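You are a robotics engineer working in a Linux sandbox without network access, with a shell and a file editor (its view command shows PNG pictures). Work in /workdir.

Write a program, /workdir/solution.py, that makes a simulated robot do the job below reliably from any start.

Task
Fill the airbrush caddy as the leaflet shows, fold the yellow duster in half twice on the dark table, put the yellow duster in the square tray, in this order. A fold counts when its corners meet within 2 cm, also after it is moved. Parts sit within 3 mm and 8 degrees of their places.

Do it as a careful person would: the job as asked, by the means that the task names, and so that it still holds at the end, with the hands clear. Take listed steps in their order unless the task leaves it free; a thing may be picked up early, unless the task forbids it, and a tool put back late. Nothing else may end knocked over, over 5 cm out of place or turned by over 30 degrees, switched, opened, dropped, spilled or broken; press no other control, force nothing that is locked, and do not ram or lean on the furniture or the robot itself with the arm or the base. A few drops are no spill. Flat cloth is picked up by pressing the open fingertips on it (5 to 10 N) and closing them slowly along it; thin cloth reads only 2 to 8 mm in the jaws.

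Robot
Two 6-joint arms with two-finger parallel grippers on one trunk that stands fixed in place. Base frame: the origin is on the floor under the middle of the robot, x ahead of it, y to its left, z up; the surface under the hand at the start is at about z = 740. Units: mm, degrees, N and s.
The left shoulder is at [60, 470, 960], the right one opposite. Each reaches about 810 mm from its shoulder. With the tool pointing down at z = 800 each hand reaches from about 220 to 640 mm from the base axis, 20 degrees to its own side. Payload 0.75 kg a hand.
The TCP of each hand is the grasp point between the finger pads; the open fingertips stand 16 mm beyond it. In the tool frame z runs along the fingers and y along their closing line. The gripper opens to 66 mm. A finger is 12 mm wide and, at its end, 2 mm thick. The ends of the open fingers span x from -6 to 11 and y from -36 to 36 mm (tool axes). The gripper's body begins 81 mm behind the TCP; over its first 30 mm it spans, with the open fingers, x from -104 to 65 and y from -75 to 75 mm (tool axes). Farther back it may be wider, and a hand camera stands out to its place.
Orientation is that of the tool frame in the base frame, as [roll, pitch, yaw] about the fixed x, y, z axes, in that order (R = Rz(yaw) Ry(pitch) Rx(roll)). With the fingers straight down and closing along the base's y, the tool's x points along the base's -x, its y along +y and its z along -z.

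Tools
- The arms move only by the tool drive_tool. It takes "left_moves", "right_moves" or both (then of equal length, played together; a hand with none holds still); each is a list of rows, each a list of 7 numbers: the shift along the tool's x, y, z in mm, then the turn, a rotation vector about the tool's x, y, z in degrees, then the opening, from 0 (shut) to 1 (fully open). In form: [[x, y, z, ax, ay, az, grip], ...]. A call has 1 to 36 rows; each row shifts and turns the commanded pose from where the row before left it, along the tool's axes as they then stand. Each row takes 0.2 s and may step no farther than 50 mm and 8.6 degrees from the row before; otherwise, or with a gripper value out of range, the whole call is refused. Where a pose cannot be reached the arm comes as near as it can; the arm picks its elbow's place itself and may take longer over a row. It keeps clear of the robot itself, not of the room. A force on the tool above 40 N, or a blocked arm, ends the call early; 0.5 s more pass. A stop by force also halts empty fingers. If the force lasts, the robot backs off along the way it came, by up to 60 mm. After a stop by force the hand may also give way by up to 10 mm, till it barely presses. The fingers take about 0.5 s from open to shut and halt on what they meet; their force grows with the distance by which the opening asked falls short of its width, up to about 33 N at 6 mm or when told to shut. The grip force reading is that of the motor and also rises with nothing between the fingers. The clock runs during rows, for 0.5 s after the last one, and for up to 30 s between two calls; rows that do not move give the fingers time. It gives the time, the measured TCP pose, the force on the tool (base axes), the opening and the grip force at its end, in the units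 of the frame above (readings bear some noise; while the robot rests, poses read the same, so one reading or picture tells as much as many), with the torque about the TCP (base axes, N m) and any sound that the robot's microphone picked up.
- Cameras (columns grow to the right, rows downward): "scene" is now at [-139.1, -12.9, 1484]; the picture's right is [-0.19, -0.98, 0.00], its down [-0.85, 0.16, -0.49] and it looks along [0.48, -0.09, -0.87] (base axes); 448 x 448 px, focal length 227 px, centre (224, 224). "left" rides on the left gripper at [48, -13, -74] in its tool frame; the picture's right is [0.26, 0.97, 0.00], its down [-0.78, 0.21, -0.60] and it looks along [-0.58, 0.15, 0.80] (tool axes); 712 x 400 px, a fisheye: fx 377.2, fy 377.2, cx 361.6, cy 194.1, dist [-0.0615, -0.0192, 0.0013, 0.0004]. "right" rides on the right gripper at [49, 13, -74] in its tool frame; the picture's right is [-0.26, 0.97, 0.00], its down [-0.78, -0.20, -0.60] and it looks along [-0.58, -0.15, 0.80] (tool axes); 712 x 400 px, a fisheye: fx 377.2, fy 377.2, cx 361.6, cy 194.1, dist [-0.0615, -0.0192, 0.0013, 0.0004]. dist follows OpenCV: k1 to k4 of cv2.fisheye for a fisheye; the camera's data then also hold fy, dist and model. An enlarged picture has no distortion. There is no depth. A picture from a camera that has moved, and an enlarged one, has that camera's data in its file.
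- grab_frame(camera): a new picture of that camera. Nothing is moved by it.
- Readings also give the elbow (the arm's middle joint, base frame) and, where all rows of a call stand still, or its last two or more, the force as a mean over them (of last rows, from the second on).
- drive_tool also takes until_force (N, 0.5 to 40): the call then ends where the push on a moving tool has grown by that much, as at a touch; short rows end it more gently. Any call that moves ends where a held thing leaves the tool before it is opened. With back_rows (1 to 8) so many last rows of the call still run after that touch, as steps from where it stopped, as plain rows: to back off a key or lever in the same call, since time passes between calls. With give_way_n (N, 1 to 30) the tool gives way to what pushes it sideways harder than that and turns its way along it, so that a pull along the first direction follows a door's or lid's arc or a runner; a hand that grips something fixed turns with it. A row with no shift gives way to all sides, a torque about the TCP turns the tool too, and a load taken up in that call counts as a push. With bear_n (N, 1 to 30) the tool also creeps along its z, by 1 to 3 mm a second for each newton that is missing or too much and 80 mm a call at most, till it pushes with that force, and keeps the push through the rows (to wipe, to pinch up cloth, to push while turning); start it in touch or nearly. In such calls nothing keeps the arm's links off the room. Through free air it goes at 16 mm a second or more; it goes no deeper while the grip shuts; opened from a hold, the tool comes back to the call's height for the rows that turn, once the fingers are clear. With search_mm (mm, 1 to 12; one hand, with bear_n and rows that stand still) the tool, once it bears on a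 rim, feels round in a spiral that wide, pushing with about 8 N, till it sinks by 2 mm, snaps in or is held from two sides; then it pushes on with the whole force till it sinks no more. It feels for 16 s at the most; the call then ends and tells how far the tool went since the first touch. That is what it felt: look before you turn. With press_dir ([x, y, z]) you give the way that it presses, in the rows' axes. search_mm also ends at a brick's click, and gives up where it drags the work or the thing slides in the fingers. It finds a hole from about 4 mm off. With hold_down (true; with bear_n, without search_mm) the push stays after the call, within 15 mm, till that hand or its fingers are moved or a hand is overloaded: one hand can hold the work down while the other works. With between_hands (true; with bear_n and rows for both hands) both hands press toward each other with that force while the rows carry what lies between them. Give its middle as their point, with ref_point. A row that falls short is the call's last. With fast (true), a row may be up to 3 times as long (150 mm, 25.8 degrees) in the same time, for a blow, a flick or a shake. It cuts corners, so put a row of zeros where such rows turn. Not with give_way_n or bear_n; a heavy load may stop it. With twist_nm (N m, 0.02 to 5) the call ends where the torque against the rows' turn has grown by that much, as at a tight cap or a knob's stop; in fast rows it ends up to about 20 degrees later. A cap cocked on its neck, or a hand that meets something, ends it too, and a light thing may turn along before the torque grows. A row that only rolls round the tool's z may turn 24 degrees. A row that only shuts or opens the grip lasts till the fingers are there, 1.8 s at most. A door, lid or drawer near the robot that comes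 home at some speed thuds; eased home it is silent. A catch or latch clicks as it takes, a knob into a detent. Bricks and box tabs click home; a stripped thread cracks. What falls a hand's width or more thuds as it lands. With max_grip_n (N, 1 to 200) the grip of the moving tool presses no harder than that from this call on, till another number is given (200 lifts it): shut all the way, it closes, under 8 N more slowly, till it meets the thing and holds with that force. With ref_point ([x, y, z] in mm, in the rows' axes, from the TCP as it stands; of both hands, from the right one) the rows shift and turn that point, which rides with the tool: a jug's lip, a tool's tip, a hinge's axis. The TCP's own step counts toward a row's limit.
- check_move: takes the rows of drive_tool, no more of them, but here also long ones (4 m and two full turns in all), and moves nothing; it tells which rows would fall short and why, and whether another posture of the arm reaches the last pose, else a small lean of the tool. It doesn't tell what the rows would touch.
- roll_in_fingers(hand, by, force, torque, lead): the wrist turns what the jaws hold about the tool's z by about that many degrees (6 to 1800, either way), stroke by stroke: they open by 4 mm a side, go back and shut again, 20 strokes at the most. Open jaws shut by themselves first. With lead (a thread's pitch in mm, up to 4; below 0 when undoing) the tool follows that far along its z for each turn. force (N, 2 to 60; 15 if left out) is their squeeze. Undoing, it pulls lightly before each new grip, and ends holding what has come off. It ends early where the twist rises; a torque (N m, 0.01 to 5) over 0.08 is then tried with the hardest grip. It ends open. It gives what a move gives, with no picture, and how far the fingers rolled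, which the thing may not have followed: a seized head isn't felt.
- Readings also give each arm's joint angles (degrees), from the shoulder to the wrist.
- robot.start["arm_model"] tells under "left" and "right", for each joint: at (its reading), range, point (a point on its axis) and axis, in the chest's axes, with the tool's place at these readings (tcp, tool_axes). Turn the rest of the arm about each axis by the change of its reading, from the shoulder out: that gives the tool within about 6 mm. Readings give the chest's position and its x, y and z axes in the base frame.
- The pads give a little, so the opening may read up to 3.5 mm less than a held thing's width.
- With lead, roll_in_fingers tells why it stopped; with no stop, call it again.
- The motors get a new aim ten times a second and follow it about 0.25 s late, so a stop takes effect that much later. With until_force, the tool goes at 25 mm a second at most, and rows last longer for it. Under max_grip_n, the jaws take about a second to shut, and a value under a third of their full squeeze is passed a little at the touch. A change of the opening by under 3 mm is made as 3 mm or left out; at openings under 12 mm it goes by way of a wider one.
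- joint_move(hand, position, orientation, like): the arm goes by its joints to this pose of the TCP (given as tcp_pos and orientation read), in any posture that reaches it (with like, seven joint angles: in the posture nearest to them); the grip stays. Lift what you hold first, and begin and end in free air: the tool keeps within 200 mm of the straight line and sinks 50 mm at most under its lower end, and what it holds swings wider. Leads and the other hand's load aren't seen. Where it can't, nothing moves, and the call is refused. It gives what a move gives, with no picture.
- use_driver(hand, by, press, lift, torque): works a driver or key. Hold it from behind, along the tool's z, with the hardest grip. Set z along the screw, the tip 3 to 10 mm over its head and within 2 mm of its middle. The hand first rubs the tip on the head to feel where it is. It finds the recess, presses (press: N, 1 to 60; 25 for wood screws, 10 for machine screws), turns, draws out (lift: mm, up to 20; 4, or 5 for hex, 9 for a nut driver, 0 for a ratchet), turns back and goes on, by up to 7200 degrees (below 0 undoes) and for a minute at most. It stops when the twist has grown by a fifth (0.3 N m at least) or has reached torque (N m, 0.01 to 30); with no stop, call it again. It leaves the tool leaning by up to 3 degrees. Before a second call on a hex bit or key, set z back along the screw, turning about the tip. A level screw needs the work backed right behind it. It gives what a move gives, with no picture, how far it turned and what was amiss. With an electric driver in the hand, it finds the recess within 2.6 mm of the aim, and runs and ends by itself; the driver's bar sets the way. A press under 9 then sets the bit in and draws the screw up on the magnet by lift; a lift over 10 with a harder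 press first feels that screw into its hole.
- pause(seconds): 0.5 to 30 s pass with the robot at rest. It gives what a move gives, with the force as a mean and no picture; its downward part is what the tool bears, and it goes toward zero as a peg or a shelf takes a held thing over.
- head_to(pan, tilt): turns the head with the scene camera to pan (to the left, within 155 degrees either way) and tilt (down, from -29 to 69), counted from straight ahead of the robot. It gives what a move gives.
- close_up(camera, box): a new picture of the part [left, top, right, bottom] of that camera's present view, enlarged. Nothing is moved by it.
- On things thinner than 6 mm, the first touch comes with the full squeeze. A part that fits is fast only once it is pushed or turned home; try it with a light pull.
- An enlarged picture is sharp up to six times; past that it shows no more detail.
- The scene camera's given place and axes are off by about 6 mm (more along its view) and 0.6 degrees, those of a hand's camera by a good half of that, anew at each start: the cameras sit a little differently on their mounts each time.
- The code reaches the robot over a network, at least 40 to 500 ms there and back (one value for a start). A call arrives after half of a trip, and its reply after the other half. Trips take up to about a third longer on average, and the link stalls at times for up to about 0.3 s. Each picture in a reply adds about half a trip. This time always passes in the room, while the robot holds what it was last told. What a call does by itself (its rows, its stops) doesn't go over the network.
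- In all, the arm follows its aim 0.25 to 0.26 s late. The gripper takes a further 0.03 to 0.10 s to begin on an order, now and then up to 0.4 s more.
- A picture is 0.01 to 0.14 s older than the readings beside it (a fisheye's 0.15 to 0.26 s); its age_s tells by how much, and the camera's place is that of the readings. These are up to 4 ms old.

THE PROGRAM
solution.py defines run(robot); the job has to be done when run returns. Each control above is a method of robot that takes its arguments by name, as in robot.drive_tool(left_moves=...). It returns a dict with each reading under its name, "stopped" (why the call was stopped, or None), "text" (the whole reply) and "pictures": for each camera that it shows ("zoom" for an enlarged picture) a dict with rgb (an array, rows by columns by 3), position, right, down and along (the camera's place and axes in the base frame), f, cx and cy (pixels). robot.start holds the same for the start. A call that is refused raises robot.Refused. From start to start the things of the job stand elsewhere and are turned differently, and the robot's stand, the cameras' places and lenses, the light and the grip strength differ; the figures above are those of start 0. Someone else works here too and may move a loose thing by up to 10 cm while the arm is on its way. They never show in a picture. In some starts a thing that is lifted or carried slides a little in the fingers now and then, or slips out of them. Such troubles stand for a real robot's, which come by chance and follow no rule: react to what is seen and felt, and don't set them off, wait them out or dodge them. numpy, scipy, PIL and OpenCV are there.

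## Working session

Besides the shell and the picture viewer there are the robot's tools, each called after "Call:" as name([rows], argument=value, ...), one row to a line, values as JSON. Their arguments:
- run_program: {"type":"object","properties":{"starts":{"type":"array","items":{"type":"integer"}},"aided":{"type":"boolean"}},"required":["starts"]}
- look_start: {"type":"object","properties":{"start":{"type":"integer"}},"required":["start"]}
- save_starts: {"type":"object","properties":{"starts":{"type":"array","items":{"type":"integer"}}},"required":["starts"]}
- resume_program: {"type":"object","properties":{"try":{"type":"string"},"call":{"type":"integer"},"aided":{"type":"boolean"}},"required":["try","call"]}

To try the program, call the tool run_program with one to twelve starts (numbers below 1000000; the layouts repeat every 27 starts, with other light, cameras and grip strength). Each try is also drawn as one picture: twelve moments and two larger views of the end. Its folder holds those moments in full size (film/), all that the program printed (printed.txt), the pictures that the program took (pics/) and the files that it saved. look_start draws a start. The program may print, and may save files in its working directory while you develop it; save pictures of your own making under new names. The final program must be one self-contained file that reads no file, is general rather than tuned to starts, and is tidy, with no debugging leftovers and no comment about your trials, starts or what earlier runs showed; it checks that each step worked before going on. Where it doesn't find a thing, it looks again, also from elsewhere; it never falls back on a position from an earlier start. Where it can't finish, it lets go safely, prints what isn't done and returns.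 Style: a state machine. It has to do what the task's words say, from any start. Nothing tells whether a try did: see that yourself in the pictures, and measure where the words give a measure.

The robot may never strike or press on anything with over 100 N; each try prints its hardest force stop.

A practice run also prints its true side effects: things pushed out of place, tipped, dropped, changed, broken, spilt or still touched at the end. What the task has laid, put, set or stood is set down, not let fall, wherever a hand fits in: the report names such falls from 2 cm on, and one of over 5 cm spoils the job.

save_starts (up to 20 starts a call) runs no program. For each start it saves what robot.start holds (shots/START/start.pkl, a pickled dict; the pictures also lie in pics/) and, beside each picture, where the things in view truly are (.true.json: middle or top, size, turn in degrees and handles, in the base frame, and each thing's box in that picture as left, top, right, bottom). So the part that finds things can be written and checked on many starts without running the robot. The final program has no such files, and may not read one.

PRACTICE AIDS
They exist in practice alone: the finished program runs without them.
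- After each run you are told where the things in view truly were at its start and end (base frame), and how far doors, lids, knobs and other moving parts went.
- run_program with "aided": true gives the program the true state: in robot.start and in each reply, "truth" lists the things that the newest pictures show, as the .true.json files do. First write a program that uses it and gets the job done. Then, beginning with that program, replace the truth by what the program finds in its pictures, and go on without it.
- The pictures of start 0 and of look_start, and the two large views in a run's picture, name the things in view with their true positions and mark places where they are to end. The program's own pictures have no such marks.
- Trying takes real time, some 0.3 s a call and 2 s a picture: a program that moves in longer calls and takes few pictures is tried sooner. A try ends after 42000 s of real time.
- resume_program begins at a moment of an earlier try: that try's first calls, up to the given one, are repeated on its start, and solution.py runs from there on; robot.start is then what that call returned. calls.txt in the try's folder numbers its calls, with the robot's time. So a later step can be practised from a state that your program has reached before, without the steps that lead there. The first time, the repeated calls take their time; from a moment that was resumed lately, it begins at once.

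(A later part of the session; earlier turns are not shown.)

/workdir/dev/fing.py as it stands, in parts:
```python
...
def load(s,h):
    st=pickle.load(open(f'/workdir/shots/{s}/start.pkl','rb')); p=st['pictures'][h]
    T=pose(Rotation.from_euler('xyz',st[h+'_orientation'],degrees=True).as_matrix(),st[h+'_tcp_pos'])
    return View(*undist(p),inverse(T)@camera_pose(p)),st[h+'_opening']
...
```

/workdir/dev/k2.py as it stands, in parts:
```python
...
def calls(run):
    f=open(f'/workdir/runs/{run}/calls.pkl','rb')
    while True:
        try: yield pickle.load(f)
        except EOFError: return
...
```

```bash
cd /workdir; cat dev/cs.py dev/ov.py dev/dry_cloth.py dev/fake.py; python dev/cs.py 017 half,quarter,stowed; ls runs | tail -15; python - <<'E'
import pickle
f=open('runs/017_start336/calls.pkl','rb'); L=[]
while 1:
    try: L.append(pickle.load(f))
    except EOFError: break
print(len(L))
t=L[-1][2]['truth']; t=t['things'] if isinstance(t,dict) else t
for x in t:
    if 'duster' in x['name'] or 'tray' in x['name']: print(x)
E
```

```text
import sys,glob,re,numpy as np
tags=sys.argv[2].split(',')
for d in sorted(glob.glob(f'/workdir/runs/{sys.argv[1]}_start*'),key=lambda s:int(s.split('start')[1])):
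    L=open(d+'/notes.txt').read().split('\n'); print('==',d.split('start')[1],L[0][9:] if ' P ' in L[0] else '')
    for l in L:
        m=re.search(r'TRUTH (.*?) (\[\[.*\]\]).*pairs (\S+) (\S+) all (\S+)',l)
        if m and m[1] in tags:
            c=np.array(eval(m[2])); print('  ',m[1].ljust(8),c[0,:2],*[f"({x},{y}{','+str(z) if abs(z)>7 else ''})" for x,y,z in c[1:]-c[0]],f"{float(m[3]):.0f} {float(m[4]):.0f} ALL {float(m[5]):.0f}")
        elif 'STOPPED' in l and 'held' not in l or 'Trouble' in l or 'Error' in l: print('  ',l[:110])
import sys,glob,cv2,numpy as np
# usage: ov.py size run:pattern ...
size=int(sys.argv[1]); ims=[]
for a in sys.argv[2:]:
    r,pats=a.split(':')
    for p in pats.split(','):
        for f in sorted(glob.glob(f'/workdir/runs/{r}/ov/{p}*.jpg')): ims.append(cv2.resize(cv2.imread(f),(size,size),interpolation=cv2.INTER_AREA))
cols=min(len(ims),2000//size); ims+=[ims[0]*0]*(-len(ims)%cols)
cv2.imwrite('/workdir/dev/a.png',np.vstack([np.hstack(ims[i:i+cols]) for i in range(0,len(ims),cols)]))
from fake import *
def fake_cloth(c,sx,sy):
    d=object.__new__(Cloth); k=np.array([(-1,-1,0),(1,-1,0),(1,1,0),(-1,1,0)])*(sx/2,sy/2,0)@turn(Z*-1.3).T+(*c,741); d.corners=k; d.middle=k.mean(0); d.area=sx*sy; d.whole=True
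    d.outline=np.vstack([np.linspace(k[i],k[(i+1)%4],200) for i in range(4)]); d.heading=-1.3; return d
G['snap']=G['handsnap']=G['dump']=lambda *a,**k:None
log=[]
th=Pinch.through
def thr(s,ways,*a,**k):
    th(s,ways,*a,**k); log.append(' '.join(f"{a.name[0]}{tips(a).round().astype(int)}{t.astype(int)}" for a,t in zip(s.arms,s.attitudes)))
Pinch.through=thr
G['true_corners']=lambda job:np.roll(job.world.duster.corners,-1,0)
for n,(c,v) in enumerate([((422,-24),v) for v in VARIANTS]):
    P.update(BASE); P.update(v); t0=time.time()
    f=Fake('005_start6'); f.width=2; job=Job(f); G['_job'][0]=job
    job.world=w=World(pose(None,(c[0]+130,c[1]+314,750))); w.tray=Thing('tray',TRAY,pose(None,(c[0],c[1]-271,740)))
    for a in job.arms: park(None,a)
    log.clear()
    try:
        w.duster=fake_cloth(c,263,260)
        if n==0: pinch_tests(job,[dict(opening=36,mode=m,force=2,off=np.zeros(2),extra=2) for m in ('limited','moving')])
        fold_one(job); [park(w,a) for a in job.arms]; log.append('\n   ')
        w.duster=fake_cloth((c[0]-12,-15),260,128); drape_two(job); [park(w,a) for a in job.arms]; log.append('\n   ')
        w.duster=fake_cloth((c[0]-70,-15),130,128); stow(job); [park(w,a) for a in job.arms]
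    except Trouble as t: log.append('TROUBLE '+str(t))
    print(c,round(f.t),round(time.time()-t0),' | '.join(log) if n<3 else log[-1])
import pickle,json,sys,os,time
os.environ.setdefault('OPENBLAS_NUM_THREADS','1')
os.makedirs('/tmp/fake',exist_ok=True); os.chdir('/tmp/fake'); open('notes.txt','w')
G={}; exec(compile(open('/workdir/solution.py').read(),'/workdir/solution.py','exec'),G); globals().update(G)
class Fake:
    class Refused(Exception): pass
    def __init__(s,run):
        n=int(run.split('start')[1])%27; s.tiles=pickle.load(open(f'/workdir/dev/cache/{run}.pkl','rb'))[0]; s.k=-1
        s.start=pickle.load(open(f'/workdir/shots/{n}/start.pkl','rb')); s.r={k:v for k,v in s.start.items() if k!='pictures'}; s.aim={}; s.t=0; s.width=10; s.pics=0
        s.truth=[t for c in('scene','left','right') for t in json.load(open(f'/workdir/shots/{n}/pics/000_{c}.true.json'))['things']]
    def put(s,h,T):
        c=Chain(1 if h=='left' else -1); s.aim[h]=T; q=c.joints(T); assert abs(c.forward(q)-T).max()<8,('reach',q)
        old=np.delete(s.r[h+'_joint angles'],2); w=np.array([.3,.7,.5,.25,.15,.35]); b=np.array([0,1.2,.5,0,0,0])
        s.r[h+'_joint angles']=np.insert(np.clip(old,q+b-w,q+b+w),2,0)
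    def rep(s,**k): return dict(s.r,stopped=None,text='',time_s=s.t,truth=s.truth,**k)
    def joint_move(s,hand,position,orientation,like=None): s.t+=2; s.put(hand,pose(Rotation.from_euler('xyz',orientation,degrees=True).as_matrix(),position)); return s.rep()
    def head_to(s,**k): return s.rep()
    def grab_frame(s,camera): return s.rep(pictures=s.start['pictures'])
    def close_up(s,camera,box):
        if camera=='scene': s.k+=1; return s.rep(pictures={'zoom':s.tiles[s.k%6]})
        s.pics+=1; s.t+=.5; return s.rep(pictures={'zoom':dict(s.start['pictures'][camera],rgb=np.zeros((712,712,3),'u1'),cx=356,cy=356)})
    def drive_tool(s,**k):
        for h in('left','right'):
            rows=k.get(h+'_moves',[]); assert len(rows)<=36
            for r in rows:
                assert norm(r[:3])<=50 and norm(r[3:6])<=8.6
                s.put(h,s.aim[h]@pose(turn(r[3:6]),r[:3])); s.r[h+'_opening']=r[6]*66 or s.width
        s.t+=.2*max(len(k.get(h+'_moves',[])) for h in('left','right'))+.8
        return s.rep()
real=G['_search']
G['search']=lambda thing,view,doubt,others=():Fit(thing.T,np.eye(6)*50,1.,100)
em=View.edge_match
View.edge_match=lambda s,t,o=():em(s,t,o) if s.hand is None else 1
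def ex(world,arm,name): hover(world,arm,world.parts[name].middle,130+world.parts[name].shape.reach); p=world.parts[name]; p.plain=True; p.T=pose(turn(Z*bearing(p.T[:3,0])),(*p.T[:2,3],756.3)) if name=='airbrush' and ex.n else p.T; ex.n+=name=='airbrush'
G['examine']=ex
G['pickle']=type('P',(),{'dump':lambda *a:0}); G['board_tones']=lambda v,w,f=board_tones:f(v,w) if v.hand is None else None; G['balance']=lambda v,r:setattr(v,'balance',r)
init=Handler.__init__
def hi(s,w,m): init(s,w,m); s.arm.link.robot.width=m.width
Handler.__init__=hi
if __name__=='__main__':
    for n in sys.argv[1:]:
        ex.n=0; note('=====',n); f=Fake(n); t=time.time(); G['run'](f); print(n,'sim',round(f.t),'pics',f.pics,'cpu',round(time.time()-t))
== 39 {'opening2': 40}
   half     [534  60] (-260,12) (-267,-10) (-9,-5) 10 23 ALL 267
   quarter  [417  72] (-12,-15) (37,-177) (48,-92) 104 169 ALL 181
   [227 440s] STOPPED stopped in row 7 (right hand): the force on the tool passed its limit at 40 N (the readings
   stowed   [ 473 -217] (-22,8) (48,-129,25) (44,-79,12) 91 156 ALL 156
== 66 {'opening2': 48, 'stow': 'mid'}
   half     [494  65] (-257,-27) (-266,-48) (-9,-9) 13 23 ALL 270
   quarter  [371  66] (-2,-9) (24,-34) (0,-13) 13 36 ALL 42
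   stowed   [ 350 -242] (16,17) (43,34) (21,12) 24 32 ALL 55
== 93 {'opening2': 56, 'stow': 'hung', 'carry': 140, 'inset': 30}
   half     [561  18] (-252,64) (-276,43) (-17,21) 27 32 ALL 279
   quarter  [446  48] (-10,-3) (16,-55) (-14,8) 16 58 ALL 70
       raise Trouble('the hands do not reach the duster')
   <run_path>.Trouble: the hands do not reach the duster
== 120 {'opening2': 40, 'seed': 25, 'stow': 'mid', 'carry': 75, 'spread': 10}
   half     [528  49] (-259,-18) (-261,-17) (-6,7) 9 3 ALL 262
   quarter  [358  67] (-18,-59) (11,-33) (3,-6) 7 39 ALL 62
   stowed   [ 337 -247] (33,-13) (28,3) (5,1) 5 17 ALL 35
== 147 {'opening2': 48, 'seed': 25, 'carry': 75, 'inset': 30}
   [194 385s] STOPPED stopped in row 3 (right hand): the force on the tool passed its limit at 57 N (the readings
       raise Trouble(f'the move was stopped: {stopped}')
   <run_path>.Trouble: the move was stopped: stopped in row 3 (right hand): the force on the tool passed its limi
== 174 {'opening2': 40, 'inset2': 18, 'inset_c': 20, 'stow': 'hung', 'carry': 140, 'plough3': 0, 'pace': 0.2}
   half     [534  59] (-259,-11) (-265,-33) (-7,-9) 12 23 ALL 267
   quarter  [424  54] (-14,19) (12,-7) (-3,-10) 10 37 ALL 37
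   stowed   [ 482 -226] (-10,-23,-11) (18,-27,-9) (4,-22) 23 28 ALL 34
== 201 {'opening2': 48, 'inset2': 18, 'inset_c': 24, 'stow': 'mid', 'plough3': 0, 'spread2': 10}
   half     [513  50] (-261,8) (-286,-21) (-35,24) 42 38 ALL 287
   quarter  [397  49] (-56,18) (-3,-12) (-33,17) 37 61 ALL 61
   stowed   [ 366 -233] (-23,-38) (16,4) (-15,-20) 25 57 ALL 57
== 228 {'opening2': 40, 'seed': 45, 'inset2': 20, 'spread': 0, 'opening': 40}
   half     [554  28] (-257,42) (-262,30) (-10,-29) 31 13 ALL 264
       raise Trouble('the pinch is empty')
   <run_path>.Trouble: the pinch is empty
== 255 {'opening2': 44, 'force': 3.5, 'stow': 'mid', 'opening3': 50, 'opening': 36}
   half     [523  56] (-260,-4) (-265,-23) (-5,-6) 8 20 ALL 266
   quarter  [413  52] (-28,8) (-1,-12) (0,-10) 10 34 ALL 34
   [232 450s] STOPPED stopped in row 8 (right hand): the force on the tool passed its limit at 40 N (the readings
   stowed   [ 347 -232] (-3,-12) (19,15) (12,3) 12 35 ALL 35
== 282 {'opening2': 44, 'force': 1, 'stow': 'hung', 'carry': 140, 'opening3': 50, 'inset': 50}
   half     [516  36] (-259,11) (-264,2) (-10,-6) 12 10 ALL 264
   quarter  [369  55] (-12,-4) (22,-26) (0,-8) 8 40 ALL 40
   stowed   [ 463 -226] (-12,-17) (33,-37) (12,-16) 20 49 ALL 50
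== 309 {'opening2': 36, 'seed': 25, 'inset_c': 20, 'stow': 'mid', 'opening3': 36, 'pace': 0.55}
   half     [487  71] (-259,-24) (-261,-39,-12) (-7,-5) 9 18 ALL 264
   quarter  [369  65] (-24,-1) (-1,-20) (0,-9) 9 30 ALL 30
       raise Trouble('the pinch is empty')
   <run_path>.Trouble: the pinch is empty
== 336 {'opening2': 62, 'inset2': 22, 'spread2': 10, 'carry': 75, 'opening3': 50, 'spread': 10}
   half     [530  56] (-259,-16) (-260,-10) (-2,-8) 8 9 ALL 260
   quarter  [416  58] (-27,-13) (-6,-27) (-3,-10) 10 25 ALL 30
   stowed   [ 457 -219] (-37,11) (-4,-10) (-2,-2) 3 39 ALL 39
016_start39
016_start66
016_start93
017_start120
017_start147
017_start174
017_start201
017_start228
017_start255
017_start282
017_start309
017_start336
017_start39
017_start66
017_start93
251
{'name': 'yellow duster', 'centre': [399.0, -290.0, 752.0], 'corners': [[338.0, -238.0, 752.0], [353.0, -349.0, 767.0], [475.0, -341.0, 766.0], [457.0, -219.0, 749.0]], 'top_z': 782.0, 'own_corners': [[457.0, -219.0, 749.0], [420.0, -208.0, 747.0], [453.0, -229.0, 745.0], [455.0, -221.0, 747.0]], 'lies_open': 0.26}
{'name': 'square tray', 'top': [421.0, -295.0, 744.0], 'size': [194.0, 194.0], 'yaw': 90.0}
{'name': 'square tray', 'centre': [421.0, -295.0, 751.0], 'size': [200.0, 200.0, 22.0], 'yaw': -90.0, 'tilt': 0, 'foot_top_z': [740.0, 762.0]}
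```

```bash
cd /workdir/dev; ls ../runs/017_start336/ov | tail -22; python ov.py 400 017_start336:*_c_flat,*_c_eased,*_c_turned,*_c_laid,*_c_half,*_c_risen,*_c_quarter,*_c_over,*_c_stowed
```

```text
139_037_c_test.jpg
143_038_c_undone.jpg
154_039_c_test.jpg
158_040_c_undone.jpg
168_041_c_tested.jpg
176_042_c_eased.jpg
179_043_c_turned.jpg
181_044_c_laid.jpg
193_045_c_half.jpg
203_046_c_eased.jpg
204_047_c_eased.jpg
205_048_c_eased.jpg
207_049_c_risen.jpg
209_050_c_laid.jpg
223_051_c_quarter.jpg
227_052_c_before.jpg
228_053_c_before.jpg
234_054_c_eased.jpg
235_055_c_eased.jpg
237_056_c_over_tray.jpg
239_057_c_laid.jpg
251_058_c_stowed.jpg
```

View /workdir/dev/a.png

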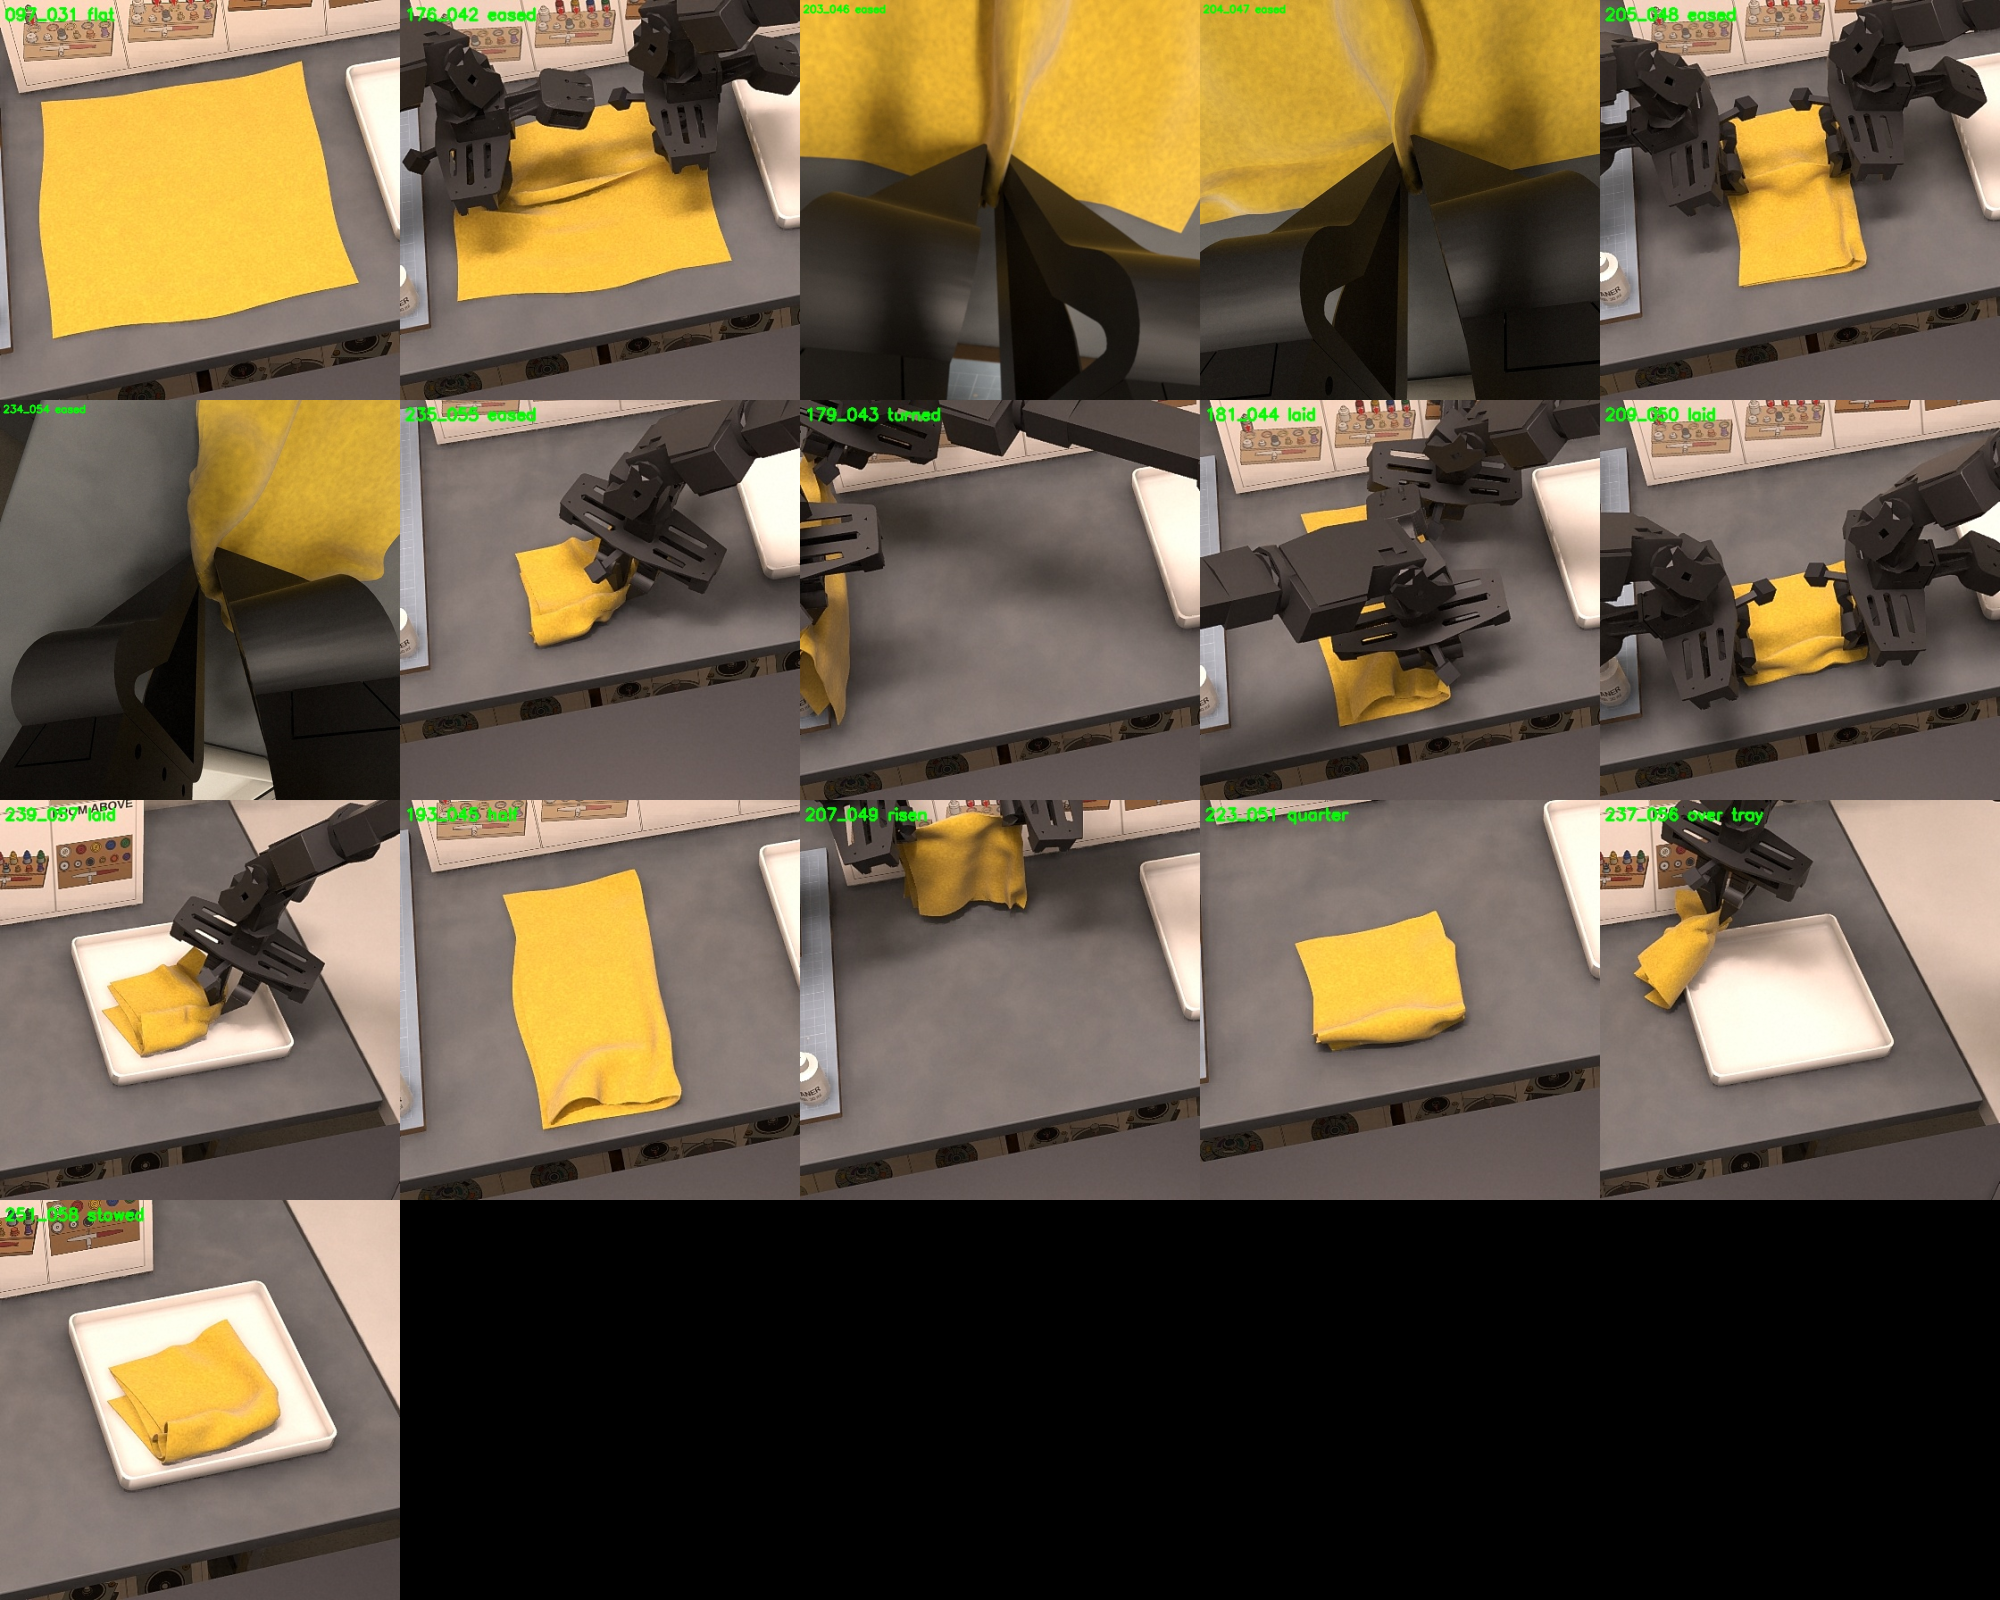

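```bash
cd /workdir; ls runs | sed 's/_start.*//' | uniq -c; for r in 011 012 013 014 015 016; do echo "#### $r"; for d in runs/${r}_*; do echo "== $d"; grep -h -E "TRUTH|Trouble| P " $d/notes.txt | cut -c1-170 | grep -v -E "test|undone|cleared" | head -14; done; done 2>/dev/null | head -170
```

```text
      1 003
      1 004
      4 005
      3 006
      1 007
      3 008
      1 009
      2 010
      1 011
      1 012
      1 013
      1 014
      6 015
      9 016
     12 017
#### 011
== runs/011_start12
[356 654s] TRUTH pinched [[535.0, -164.0, 741.0], [557.0, 95.0, 741.0], [298.0, 89.0, 740.0], [303.0, -133.0, 741.0]] 0.97 754.0 {'centre': [414.0, -19.0, 741.0]}
[358 656s] TRUTH lifted [[535.0, -165.0, 741.0], [560.0, 95.0, 741.0], [310.0, 91.0, 751.0], [314.0, -135.0, 767.0]] 0.93 779.0 {'centre': [417.0, -18.0, 745.0]}
[362 660s] TRUTH top [[528.0, -164.0, 741.0], [572.0, 92.0, 741.0], [416.0, 93.0, 833.0], [421.0, -135.0, 843.0]] 0.56 854.0 {'centre': [456.0, -16.0, 774.0]}
#### 012
== runs/012_start12
[323 569s] TRUTH flat [[555.0, -160.0, 741.0], [559.0, 100.0, 741.0], [296.0, 107.0, 741.0], [292.0, -153.0, 741.0]] 1.0 742.0 {'centre': [422.0, -24.0, 741.0]}
#### 013
== runs/013_start12
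[323 569s] TRUTH flat [[555.0, -160.0, 741.0], [559.0, 100.0, 741.0], [296.0, 107.0, 741.0], [292.0, -153.0, 741.0]] 1.0 742.0 {'centre': [422.0, -24.0, 741.0]}
[335 601s] TRUTH closing [[551.0, -156.0, 741.0], [551.0, 104.0, 741.0], [293.0, 107.0, 741.0], [291.0, -150.0, 741.0]] 1.0 742.0 {'centre': [416.0, -21.0, 741.0]}
[338 604s] TRUTH closing [[541.0, -159.0, 741.0], [544.0, 101.0, 741.0], [304.0, 106.0, 751.0], [299.0, -147.0, 741.0]] 1.0 751.0 {'centre': [409.0, -23.0, 741.0]}
[341 611s] TRUTH closing [[540.0, -160.0, 741.0], [544.0, 101.0, 741.0], [304.0, 106.0, 751.0], [301.0, -148.0, 740.0]] 0.99 751.0 {'centre': [408.0, -23.0, 741.0]}
[342 611s] TRUTH pinched [[540.0, -160.0, 741.0], [544.0, 101.0, 741.0], [304.0, 106.0, 751.0], [301.0, -148.0, 740.0]] 0.99 751.0 {'centre': [408.0, -23.0, 741.0]}
[344 616s] TRUTH risen [[490.0, -121.0, 741.0], [497.0, 139.0, 742.0], [297.0, 105.0, 876.0], [231.0, -94.0, 736.0]] 0.86 876.0 {'centre': [368.0, 11.0, 763.0]}
#### 014
== runs/014_start12
[323 569s] TRUTH flat [[555.0, -160.0, 741.0], [559.0, 100.0, 741.0], [296.0, 107.0, 741.0], [292.0, -153.0, 741.0]] 1.0 742.0 {'centre': [422.0, -24.0, 741.0]}
[336 601s] TRUTH eased [[541.0, -157.0, 741.0], [545.0, 104.0, 741.0], [309.0, 107.0, 748.0], [299.0, -128.0, 741.0]] 0.98 765.0 {'centre': [410.0, -20.0, 743.0]}
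[337 601s] TRUTH pinched [[541.0, -157.0, 741.0], [545.0, 104.0, 741.0], [309.0, 107.0, 748.0], [299.0, -128.0, 741.0]] 0.98 765.0 {'centre': [410.0, -20.0, 743.0]}
[339 606s] TRUTH risen [[454.0, -157.0, 741.0], [459.0, 104.0, 741.0], [294.0, 108.0, 863.0], [282.0, -126.0, 853.0]] 0.7 878.0 {'centre': [348.0, -19.0, 788.0]}
[343 610s] TRUTH over [[453.0, -156.0, 741.0], [457.0, 104.0, 741.0], [385.0, 106.0, 806.0], [371.0, -128.0, 795.0]] 0.51 818.0 {'centre': [380.0, -20.0, 759.0]}
[345 615s] TRUTH laid [[452.0, -157.0, 741.0], [458.0, 103.0, 741.0], [429.0, 103.0, 747.0], [411.0, -130.0, 744.0]] 0.5 771.0 {'centre': [392.0, -21.0, 744.0]}
[359 638s] TRUTH half [[451.0, -157.0, 741.0], [459.0, 102.0, 741.0], [449.0, 101.0, 755.0], [438.0, -137.0, 769.0]] 0.52 769.0 {'centre': [394.0, -21.0, 743.0]}
[366 655s] TRUTH eased [[431.0, -161.0, 767.0], [437.0, 80.0, 741.0], [426.0, 78.0, 755.0], [441.0, -130.0, 779.0]] 0.49 779.0 {'centre': [385.0, -45.0, 745.0]}
[367 655s] TRUTH pinched [[431.0, -161.0, 767.0], [437.0, 80.0, 741.0], [426.0, 78.0, 755.0], [441.0, -130.0, 779.0]] 0.49 779.0 {'centre': [385.0, -45.0, 745.0]}
[369 659s] TRUTH risen [[429.0, -178.0, 880.0], [432.0, 5.0, 741.0], [421.0, 1.0, 755.0], [435.0, -135.0, 881.0]] 0.36 881.0 {'centre': [386.0, -103.0, 786.0]}
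[372 663s] TRUTH over [[429.0, -97.0, 839.0], [431.0, 4.0, 741.0], [421.0, 0.0, 755.0], [435.0, -54.0, 835.0]] 0.27 839.0 {'centre': [388.0, -78.0, 766.0]}
[374 668s] TRUTH laid [[417.0, -49.0, 766.0], [431.0, 4.0, 741.0], [424.0, 1.0, 754.0], [403.0, 5.0, 764.0]] 0.26 784.0 {'centre': [381.0, -62.0, 748.0]}
[386 682s] TRUTH quarter [[412.0, 5.0, 772.0], [431.0, 4.0, 741.0], [425.0, 1.0, 753.0], [414.0, 17.0, 743.0]] 0.27 786.0 {'centre': [380.0, -62.0, 747.0]}
[392 699s] TRUTH eased [[415.0, -9.0, 782.0], [427.0, 11.0, 741.0], [423.0, 8.0, 752.0], [400.0, 18.0, 751.0]] 0.26 782.0 {'centre': [380.0, -57.0, 747.0]}
#### 015
== runs/015_start120
[0 0s] P {'opening': 38, 'two_opening': 44, 'inset': 50, 'force': 2, 'rows': 10, 'lean': 25, 'stroke': 15, 'bite': 32, 'tilt': 8, 'stow_opening': 40, 'drag': 50, 'two_off
[102 194s] TRUTH flat [[555, -160, 741], [559, 101, 741], [296, 108, 741], [292, -153, 741]] 1.0 742.0 pairs 263.09 263.09 all 372.7
[115 226s] TRUTH eased [[541, -156, 741], [540, 104, 741], [309, 106, 741], [308, -154, 741]] 0.92 764.0 pairs 233.01 231.01 all 349.95
[117 231s] TRUTH risen [[470, -157, 742], [469, 102, 743], [466, 94, 741], [459, -154, 750]] 0.11 874.0 pairs 13.93 8.77 all 259.0
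== runs/015_start147
[0 0s] P {'opening': 24, 'two_opening': 30, 'inset': 30, 'force': 2, 'rows': 10, 'lean': 40, 'stroke': 0, 'bite': 24, 'tilt': 16, 'stow_opening': 32, 'drag': 50, 'two_off
[99 177s] TRUTH flat [[555, -160, 741], [559, 101, 741], [296, 108, 741], [292, -153, 741]] 1.0 742.0 pairs 263.09 263.09 all 372.7
[112 204s] TRUTH eased [[556, -164, 741], [567, 97, 741], [309, 112, 741], [296, -148, 741]] 1.0 743.0 pairs 260.49 258.44 all 370.38
== runs/015_start174
[0 0s] P {'opening': 30, 'two_opening': 36, 'inset': 30, 'force': 1, 'rows': 10, 'lean': 0, 'stroke': 30, 'bite': 24, 'tilt': 4, 'stow_opening': 32, 'drag': 70, 'two_off'
[95 179s] TRUTH flat [[555, -160, 741], [559, 100, 741], [296, 107, 741], [292, -153, 741]] 1.0 742.0 pairs 263.09 263.09 all 371.98
[108 208s] TRUTH eased [[535, -161, 741], [540, 100, 741], [312, 113, 741], [297, -147, 741]] 0.93 765.0 pairs 238.41 228.37 all 353.28
[110 213s] TRUTH risen [[485, -167, 769], [494, 92, 755], [490, 104, 754], [485, -144, 745]] 0.15 884.0 pairs 33.24 12.69 all 271.46
[112 219s] TRUTH laid [[428, -159, 741], [436, 101, 742], [431, 113, 741], [435, -147, 741]] 0.52 760.0 pairs 13.89 13.04 all 272.02
[125 244s] TRUTH half [[431, -159, 741], [435, 101, 743], [430, 112, 741], [434, -147, 741]] 0.53 755.0 pairs 12.37 12.25 all 271.0
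[134 264s] TRUTH eased [[434, -151, 743], [436, 78, 742], [425, 104, 741], [435, -152, 741]] 0.5 766.0 pairs 2.45 28.25 all 256.2
[136 269s] TRUTH risen [[417, 29, 742], [432, 57, 767], [423, 128, 741], [421, -91, 741]] 0.25 880.0 pairs 120.07 76.14 all 219.01
[138 274s] TRUTH laid [[409, 21, 741], [434, 7, 757], [408, 105, 751], [411, -108, 747]] 0.25 776.0 pairs 129.15 101.57 all 213.06
[149 285s] TRUTH quarter [[405, 5, 741], [429, -1, 746], [398, 98, 747], [413, -119, 742]] 0.26 777.0 pairs 124.26 103.74 all 217.58
[160 305s] TRUTH eased [[410, -4, 741], [437, -17, 744], [406, 90, 746], [406, -114, 759]] 0.25 776.0 pairs 111.53 111.42 all 204.41
[162 311s] TRUTH over tray [[458, -149, 843], [474, -130, 873], [446, -127, 757], [436, -148, 974]] 0.1 974.0 pairs 132.84 119.37 all 218.24
[165 320s] TRUTH laid [[469, -270, 745], [479, -297, 746], [471, -189, 765], [437, -388, 767]] 0.24 781.0 pairs 124.23 109.95 all 201.89
[176 329s] TRUTH stowed [[469, -291, 745], [482, -316, 746], [472, -212, 768], [439, -413, 765]] 0.25 782.0 pairs 127.22 106.77 all 203.71
== runs/015_start39
[0 0s] P {'opening': 30, 'two_opening': 36, 'inset': 30, 'force': 2, 'rows': 10, 'lean': 0, 'stroke': 15, 'bite': 24, 'tilt': 8, 'stow_opening': 32, 'drag': 50, 'two_off'
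[94 171s] TRUTH flat [[555, -160, 741], [559, 101, 741], [296, 108, 741], [292, -153, 741]] 1.0 742.0 pairs 263.09 263.09 all 372.7
[109 202s] TRUTH eased [[521, -165, 741], [540, 95, 741], [325, 114, 741], [297, -143, 741]] 0.87 762.0 pairs 225.08 215.84 all 340.96
[111 206s] TRUTH risen [[459, -165, 772], [481, 92, 756], [451, 110, 774], [449, -145, 761]] 0.15 883.0 pairs 24.92 39.34 all 275.12
[113 211s] TRUTH laid [[418, -160, 741], [435, 100, 741], [403, 118, 741], [422, -141, 741]] 0.49 759.0 pairs 19.42 36.72 all 278.4
[126 230s] TRUTH half [[417, -159, 741], [436, 101, 741], [404, 119, 742], [420, -140, 741]] 0.51 765.0 pairs 19.24 36.73 all 278.31
[134 247s] TRUTH eased [[387, -150, 741], [440, 80, 741], [412, 104, 742], [391, -134, 741]] 0.44 783.0 pairs 16.49 36.89 all 255.23
[136 251s] TRUTH risen [[395, 2, 741], [413, 49, 741], [393, 57, 742], [359, 17, 742]] 0.13 877.0 pairs 39.01 21.56 all 62.78
[138 256s] TRUTH laid [[360, -90, 740], [424, 14, 741], [377, 47, 741], [337, -54, 741]] 0.28 777.0 pairs 42.73 57.43 all 138.05
[149 270s] TRUTH quarter [[361, -89, 741], [422, 14, 741], [373, 48, 741], [336, -55, 741]] 0.3 766.0 pairs 42.2 59.64 all 137.52
[160 288s] TRUTH eased [[361, -92, 741], [426, -4, 741], [367, 43, 741], [336, -61, 741]] 0.29 774.0 pairs 39.82 75.43 all 135.13
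[162 294s] TRUTH over tray [[472, -222, 778], [477, -187, 780], [365, -76, 741], [392, -194, 742]] 0.16 908.0 pairs 92.09 162.44 all 184.75
[165 301s] TRUTH laid [[464, -253, 747], [474, -246, 752], [407, -144, 766], [384, -180, 749]] 0.3 774.0 pairs 108.32 122.84 all 124.46
[176 309s] TRUTH stowed [[464, -252, 747], [476, -246, 751], [406, -143, 762], [384, -179, 749]] 0.31 774.0 pairs 108.32 125.02 all 125.02
== runs/015_start66
[0 0s] P {'opening': 22, 'two_opening': 28, 'inset': 30, 'force': 2, 'rows': 10, 'lean': 0, 'stroke': 15, 'bite': 18, 'tilt': 8, 'stow_opening': 26, 'drag': 50, 'two_off'
[103 194s] TRUTH flat [[555, -160, 741], [559, 101, 741], [296, 108, 741], [292, -153, 741]] 1.0 742.0 pairs 263.09 263.09 all 372.7
[115 221s] TRUTH eased [[530, -157, 741], [538, 104, 741], [305, 111, 741], [303, -149, 741]] 0.92 761.0 pairs 227.14 233.11 all 349.93
== runs/015_start93
[0 0s] P {'opening': 30, 'two_opening': 36, 'inset': 18, 'force': 2, 'rows': 10, 'lean': 25, 'stroke': 15, 'bite': 24, 'tilt': 0, 'stow_opening': 32, 'drag': 50, 'two_off
[113 218s] TRUTH flat [[555, -160, 741], [559, 101, 741], [296, 108, 741], [292, -153, 741]] 1.0 742.0 pairs 263.09 263.09 all 372.7
[124 247s] TRUTH eased [[529, -157, 741], [533, 103, 741], [299, 105, 741], [306, -155, 741]] 0.91 759.0 pairs 223.01 234.01 all 348.63
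[126 252s] TRUTH risen [[457, -162, 760], [472, 97, 752], [453, 104, 746], [427, -152, 761]] 0.16 878.0 pairs 31.64 21.12 all 266.4
#### 016
== runs/016_start120
[0 0s] P {'two': 'lay_fold', 'opening': 46}
[114 235s] TRUTH flat [[555, -160, 741], [559, 101, 741], [296, 108, 741], [292, -153, 741]] 1.0 742.0 pairs 263.09 263.09 all 372.7
[126 265s] TRUTH eased [[529, -158, 741], [532, 102, 741], [328, 118, 741], [296, -140, 741]] 0.87 775.0 pairs 233.69 204.63 all 341.43
[129 279s] TRUTH turned [[545, 102, 762], [309, 113, 747], [285, 119, 757], [529, 70, 741]] 0.17 879.0 pairs 41.48 26.68 all 260.6
[131 284s] TRUTH laid [[542, 64, 741], [302, 74, 741], [267, 54, 741], [520, 30, 741]] 0.45 771.0 pairs 40.5 40.31 all 275.18
[145 304s] TRUTH half [[541, 65, 745], [302, 77, 741], [267, 57, 741], [519, 30, 741]] 0.49 763.0 pairs 41.53 40.31 all 274.15
[157 327s] TRUTH before [[541, 65, 745], [302, 76, 741], [267, 57, 741], [519, 30, 741]] 0.49 763.0 pairs 41.53 39.82 all 274.15
[163 339s] TRUTH eased [[541, 68, 744], [298, 68, 750], [296, 49, 757], [520, 33, 741]] 0.46 769.0 pairs 40.93 20.35 all 246.08
[165 346s] TRUTH hanging [[333, 15, 741], [296, 61, 949], [296, 50, 992], [278, 19, 745]] 0.09 1003.0 pairs 55.29 44.38 all 256.12
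[167 353s] TRUTH half down [[338, 12, 741], [452, 49, 783], [462, 52, 848], [290, 15, 741]] 0.34 859.0 pairs 48.09 65.83 all 205.92
[171 359s] TRUTH laid [[330, 4, 741], [402, 8, 749], [340, 3, 754], [277, 15, 741]] 0.28 771.0 pairs 54.13 62.4 all 125.45
[182 386s] TRUTH quarter [[327, 6, 741], [409, 10, 750], [329, 11, 746], [275, 20, 741]] 0.3 768.0 pairs 53.85 80.11 all 134.67
[187 394s] TRUTH before [[327, 6, 741], [409, 10, 750], [329, 12, 746], [275, 20, 741]] 0.3 768.0 pairs 53.85 80.12 all 134.67
[192 401s] TRUTH eased [[324, 10, 741], [409, 6, 750], [325, 12, 747], [273, 25, 741]] 0.29 772.0 pairs 53.16 84.27 all 137.62
== runs/016_start147
[0 0s] P {'two': 'lay_fold', 'plough': 0, 'gap': 2, 'opening2': 40, 'force': 1.3, 'opening3': 46, 'plough3': 0}
[91 177s] TRUTH flat [[555, -160, 741], [559, 101, 741], [296, 108, 741], [292, -153, 741]] 1.0 742.0 pairs 263.09 263.09 all 372.7
[103 210s] TRUTH eased [[543, -153, 741], [540, 107, 741], [308, 106, 741], [314, -153, 741]] 0.9 771.0 pairs 229.0 232.0 all 349.72
[106 224s] TRUTH turned [[548, 93, 752], [296, 113, 743], [302, 101, 747], [537, 76, 752]] 0.14 881.0 pairs 20.25 14.0 all 252.95
[108 230s] TRUTH laid [[542, 72, 743], [281, 71, 741], [281, 48, 741], [534, 63, 741]] 0.48 768.0 pairs 12.21 23.0 all 262.11
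[119 247s] TRUTH half [[541, 73, 743], [281, 71, 741], [281, 49, 741], [534, 64, 741]] 0.51 761.0 pairs 11.58 22.0 all 261.11
[129 268s] TRUTH before [[541, 73, 743], [281, 71, 741], [281, 49, 741], [534, 64, 741]] 0.52 758.0 pairs 11.58 22.0 all 261.11
[135 275s] TRUTH eased [[527, 67, 742], [293, 67, 772], [270, 42, 745], [521, 56, 741]] 0.48 779.0 pairs 12.57 43.39 all 258.23
[137 281s] TRUTH hanging [[319, 48, 741], [292, 70, 988], [244, 16, 936], [305, -8, 741]] 0.11 997.0 pairs 57.72 89.02 all 259.35
[139 287s] TRUTH half down [[314, 51, 741], [455, 73, 848], [405, 22, 798], [309, -8, 741]] 0.33 854.0 pairs 59.21 87.18 all 198.31
[143 292s] TRUTH laid [[319, 49, 741], [344, 21, 768], [383, -9, 742], [301, -9, 741]] 0.26 780.0 pairs 60.73 55.65 all 86.38
[156 317s] TRUTH quarter [[321, 49, 741], [338, 20, 746], [384, -13, 742], [298, -8, 741]] 0.29 781.0 pairs 61.47 56.75 all 88.4
[161 325s] TRUTH before [[321, 49, 741], [338, 20, 746], [384, -13, 743], [298, -8, 741]] 0.29 781.0 pairs 61.47 56.69 all 88.41
[166 334s] TRUTH eased [[322, 52, 741], [350, 3, 748], [392, -28, 742], [300, -11, 741]] 0.29 780.0 pairs 66.73 52.55 all 106.31
== runs/016_start174
[0 0s] P {'two': 'lay_fold', 'opening2': 44, 'tilt': 8, 'inset2': 30, 'opening': 54, 'carry': 150}
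[95 188s] TRUTH flat [[555, -160, 741], [559, 100, 741], [296, 107, 741], [292, -153, 741]] 1.0 742.0 pairs 263.09 263.09 all 371.98
[105 217s] TRUTH eased [[510, -165, 741], [533, 95, 741], [327, 113, 741], [308, -145, 741]] 0.82 775.0 pairs 202.99 206.78 all 332.83
[108 231s] TRUTH turned [[553, 84, 778], [302, 104, 749], [285, 84, 753], [539, 65, 744]] 0.13 878.0 pairs 41.39 26.55 all 269.16
[110 237s] TRUTH laid [[550, 36, 741], [294, 65, 742], [281, 57, 741], [526, 1, 741]] 0.42 771.0 pairs 42.44 15.3 all 269.82
[124 257s] TRUTH half [[556, 31, 741], [303, 75, 742], [291, 69, 741], [531, -6, 741]] 0.47 762.0 pairs 44.65 13.45 all 267.71
[134 278s] TRUTH before [[556, 31, 741], [303, 75, 742], [291, 69, 741], [531, -6, 741]] 0.47 762.0 pairs 44.65 13.45 all 267.71
[140 291s] TRUTH eased [[566, 30, 741], [325, 66, 767], [323, 49, 765], [540, -8, 741]] 0.45 769.0 pairs 46.04 17.23 all 245.06
[142 301s] TRUTH hanging [[390, 93, 741], [322, 67, 982], [321, 52, 979], [338, 36, 741]] 0.16 982.0 pairs 77.16 15.33 all 251.76
[144 308s] TRUTH half down [[395, 94, 741], [482, 40, 840], [482, 24, 841], [329, 37, 748]] 0.3 841.0 pairs 87.49 16.03 all 179.52
[148 314s] TRUTH laid [[389, 97, 741], [397, 63, 762], [394, 49, 758], [316, 37, 749]] 0.26 774.0 pairs 94.83 14.87 all 94.83
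[159 336s] TRUTH quarter [[376, 94, 741], [388, 63, 760], [386, 54, 758], [309, 27, 749]] 0.27 773.0 pairs 95.09 9.43 all 95.09
[165 348s] TRUTH before [[376, 94, 741], [388, 63, 760], [386, 54, 758], [309, 27, 749]] 0.27 773.0 pairs 95.09 9.43 all 95.09
[170 360s] TRUTH eased [[380, 95, 741], [393, 59, 760], [390, 52, 756], [305, 31, 750]] 0.26 774.0 pairs 99.01 8.6 all 99.01
== runs/016_start201
[0 0s] P {'two': 'drape_two', 'opening2': 56, 'force': 1.3, 'opening': 54}
[100 232s] TRUTH flat [[555, -160, 741], [559, 100, 741], [296, 107, 741], [292, -153, 741]] 1.0 742.0 pairs 263.09 263.09 all 371.98
[112 273s] TRUTH eased [[528, -157, 741], [526, 103, 741], [314, 108, 741], [316, -152, 741]] 0.83 777.0 pairs 212.06 212.06 all 340.62
[115 289s] TRUTH turned [[545, 95, 772], [300, 127, 750], [282, 109, 744], [538, 94, 752]] 0.13 885.0 pairs 21.21 26.15 all 264.86
[117 295s] TRUTH laid [[554, 39, 742], [297, 85, 743], [287, 88, 742], [544, 60, 741]] 0.45 776.0 pairs 23.28 10.49 all 271.46
[128 315s] TRUTH half [[558, 33, 742], [302, 85, 743], [292, 88, 742], [549, 52, 741]] 0.52 764.0 pairs 21.05 10.49 all 271.63
[140 352s] TRUTH eased [[534, 31, 741], [326, 80, 743], [321, 89, 742], [522, 57, 741]] 0.43 774.0 pairs 28.64 10.34 all 220.76
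[142 358s] TRUTH risen [[493, 33, 746], [456, 56, 760], [461, 65, 754], [479, 57, 754]] 0.1 880.0 pairs 28.91 11.92 all 45.96
[144 364s] TRUTH laid [[452, 38, 741], [414, 55, 741], [430, 61, 741], [440, 67, 742]] 0.26 774.0 pairs 31.4 17.09 all 41.63
[157 393s] TRUTH quarter [[452, 37, 741], [415, 54, 741], [430, 60, 741], [440, 66, 742]] 0.27 773.0 pairs 31.4 16.16 all 40.72
[162 406s] TRUTH before [[451, 39, 741], [415, 54, 741], [430, 60, 741], [440, 66, 742]] 0.28 768.0 pairs 29.17 16.16 all 39.0
[167 416s] TRUTH eased [[448, 45, 744], [427, 68, 741], [442, 74, 741], [451, 75, 742]] 0.25 773.0 pairs 30.22 16.16 all 31.29
[169 424s] TRUTH over tray [[520, -162, 747], [422, -113, 741], [427, -98, 741], [508, -136, 741]] 0.27 802.0 pairs 29.26 15.81 all 113.05
[171 430s] TRUTH laid [[492, -262, 753], [412, -182, 775], [423, -174, 778], [492, -233, 748]] 0.31 783.0 pairs 29.43 13.93 all 115.26
== runs/016_start228
[0 0s] P {'two': 'drape_two', 'opening2': 50, 'seed': 30, 'inset2': 28, 'inset': 40, 'carry': 150}
[99 199s] TRUTH flat [[555, -160, 741], [559, 100, 741], [296, 107, 741], [292, -153, 741]] 1.0 742.0 pairs 263.09 263.09 all 371.98
[111 235s] TRUTH eased [[540, -159, 741], [541, 102, 741], [310, 104, 741], [311, -156, 741]] 0.92 764.0 pairs 229.02 231.01 all 349.38
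[114 249s] TRUTH turned [[550, 94, 750], [290, 108, 746], [289, 91, 750], [544, 90, 751]] 0.12 878.0 pairs 7.28 17.49 all 261.02
[116 255s] TRUTH laid [[543, 70, 743], [282, 66, 741], [278, 54, 741], [539, 62, 741]] 0.49 772.0 pairs 9.17 12.65 all 265.49
[127 273s] TRUTH half [[545, 70, 742], [284, 72, 741], [280, 61, 741], [540, 62, 741]] 0.53 754.0 pairs 9.49 11.7 all 265.15
[142 307s] TRUTH seeded [[538, 45, 742], [284, 48, 742], [281, 38, 741], [532, 38, 741]] 0.47 784.0 pairs 9.27 10.49 all 257.1
[148 318s] TRUTH eased [[514, 66, 742], [318, 74, 742], [308, 68, 741], [511, 57, 741]] 0.41 787.0 pairs 9.54 11.7 all 206.01
[150 323s] TRUTH risen [[471, 73, 759], [426, 79, 778], [428, 74, 760], [471, 63, 756]] 0.13 886.0 pairs 10.44 18.79 all 52.58
[152 328s] TRUTH laid [[428, 70, 742], [400, 77, 741], [426, 71, 741], [427, 60, 744]] 0.24 776.0 pairs 10.25 26.68 all 32.05
[163 348s] TRUTH quarter [[434, 65, 742], [405, 75, 741], [431, 67, 741], [432, 56, 743]] 0.27 766.0 pairs 9.27 27.2 all 33.08
[170 361s] TRUTH before [[434, 66, 741], [405, 75, 741], [431, 67, 741], [432, 56, 743]] 0.27 766.0 pairs 10.39 27.2 all 33.08
[175 367s] TRUTH eased [[420, 49, 745], [396, 62, 741], [419, 55, 742], [420, 40, 746]] 0.24 773.0 pairs 9.06 24.06 all 32.94
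[177 376s] TRUTH over tray [[452, -248, 756], [397, -230, 751], [425, -247, 745], [439, -249, 757]] 0.12 909.0 pairs 13.08 33.3 all 58.09
== runs/016_start255
[0 0s] P {'two': 'drape_two', 'opening2': 60, 'seed': 50, 'inset2': 35, 'opening': 46, 'inset': 40, 'opening3': 46}
[95 185s] TRUTH flat [[555, -160, 741], [559, 101, 741], [296, 108, 741], [292, -153, 741]] 1.0 742.0 pairs 263.09 263.09 all 372.7
[104 217s] TRUTH eased [[526, -162, 741], [535, 99, 741], [316, 108, 741], [336, -150, 741]] 0.82 764.0 pairs 190.38 219.18 all 342.05
[107 231s] TRUTH turned [[556, 92, 764], [301, 110, 743], [275, 99, 761], [530, 79, 741]] 0.12 877.0 pairs 37.07 33.48 all 281.1
[109 236s] TRUTH laid [[546, 63, 741], [292, 77, 741], [270, 48, 741], [505, 24, 741]] 0.48 766.0 pairs 56.59 36.4 all 276.41
[120 259s] TRUTH half [[547, 65, 741], [293, 80, 741], [270, 51, 741], [505, 23, 741]] 0.53 760.0 pairs 59.4 37.01 all 277.35
[132 293s] TRUTH seeded [[547, 24, 741], [294, 43, 741], [278, 9, 741], [489, 10, 741]] 0.46 800.0 pairs 59.67 37.58 all 269.42
[138 305s] TRUTH eased [[514, 50, 741], [320, 57, 741], [296, 24, 741], [470, 18, 741]] 0.39 803.0 pairs 54.41 40.8 all 219.54
[140 310s] TRUTH risen [[491, 69, 761], [457, 59, 770], [442, 53, 741], [459, 44, 769]] 0.16 884.0 pairs 41.39 33.2 all 55.29
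[142 315s] TRUTH laid [[432, 68, 742], [413, 45, 741], [422, 52, 741], [412, 43, 748]] 0.22 778.0 pairs 32.57 11.4 all 32.57
[153 343s] TRUTH quarter [[437, 66, 741], [416, 44, 741], [424, 51, 741], [412, 40, 748]] 0.24 769.0 pairs 36.74 10.63 all 36.74
[160 354s] TRUTH before [[439, 66, 741], [417, 44, 741], [425, 52, 741], [412, 40, 748]] 0.25 766.0 pairs 38.13 11.31 all 38.13
```

```bash
cd /workdir/dev; ls ../runs/016_start174/ov | grep _c_ | tr '\n' ' '; ls ../runs/014_start12/ov | grep _c_ | tr '\n' ' '; python ov.py 400 '016_start174:1[3-5]*_c_' '014_start12:*_c_half,*_c_laid,*_c_quarter,*_c_eased'
```

```text
071_020_c_cleared.jpg 096_029_c_flat.jpg 105_031_c_eased.jpg 108_032_c_turned.jpg 110_033_c_laid.jpg 125_034_c_half.jpg 132_035_c_before.jpg 133_036_c_before.jpg 134_037_c_before.jpg 138_038_c_eased.jpg 139_039_c_eased.jpg 140_040_c_eased.jpg 142_041_c_hanging.jpg 144_042_c_half_down.jpg 146_043_c_laid.jpg 147_044_c_laid.jpg 148_045_c_laid.jpg 160_046_c_quarter.jpg 164_047_c_before.jpg 165_048_c_before.jpg 169_049_c_eased.jpg 170_050_c_eased.jpg 172_051_c_over_tray.jpg 174_052_c_laid.jpg 185_053_c_stowed.jpg 
```

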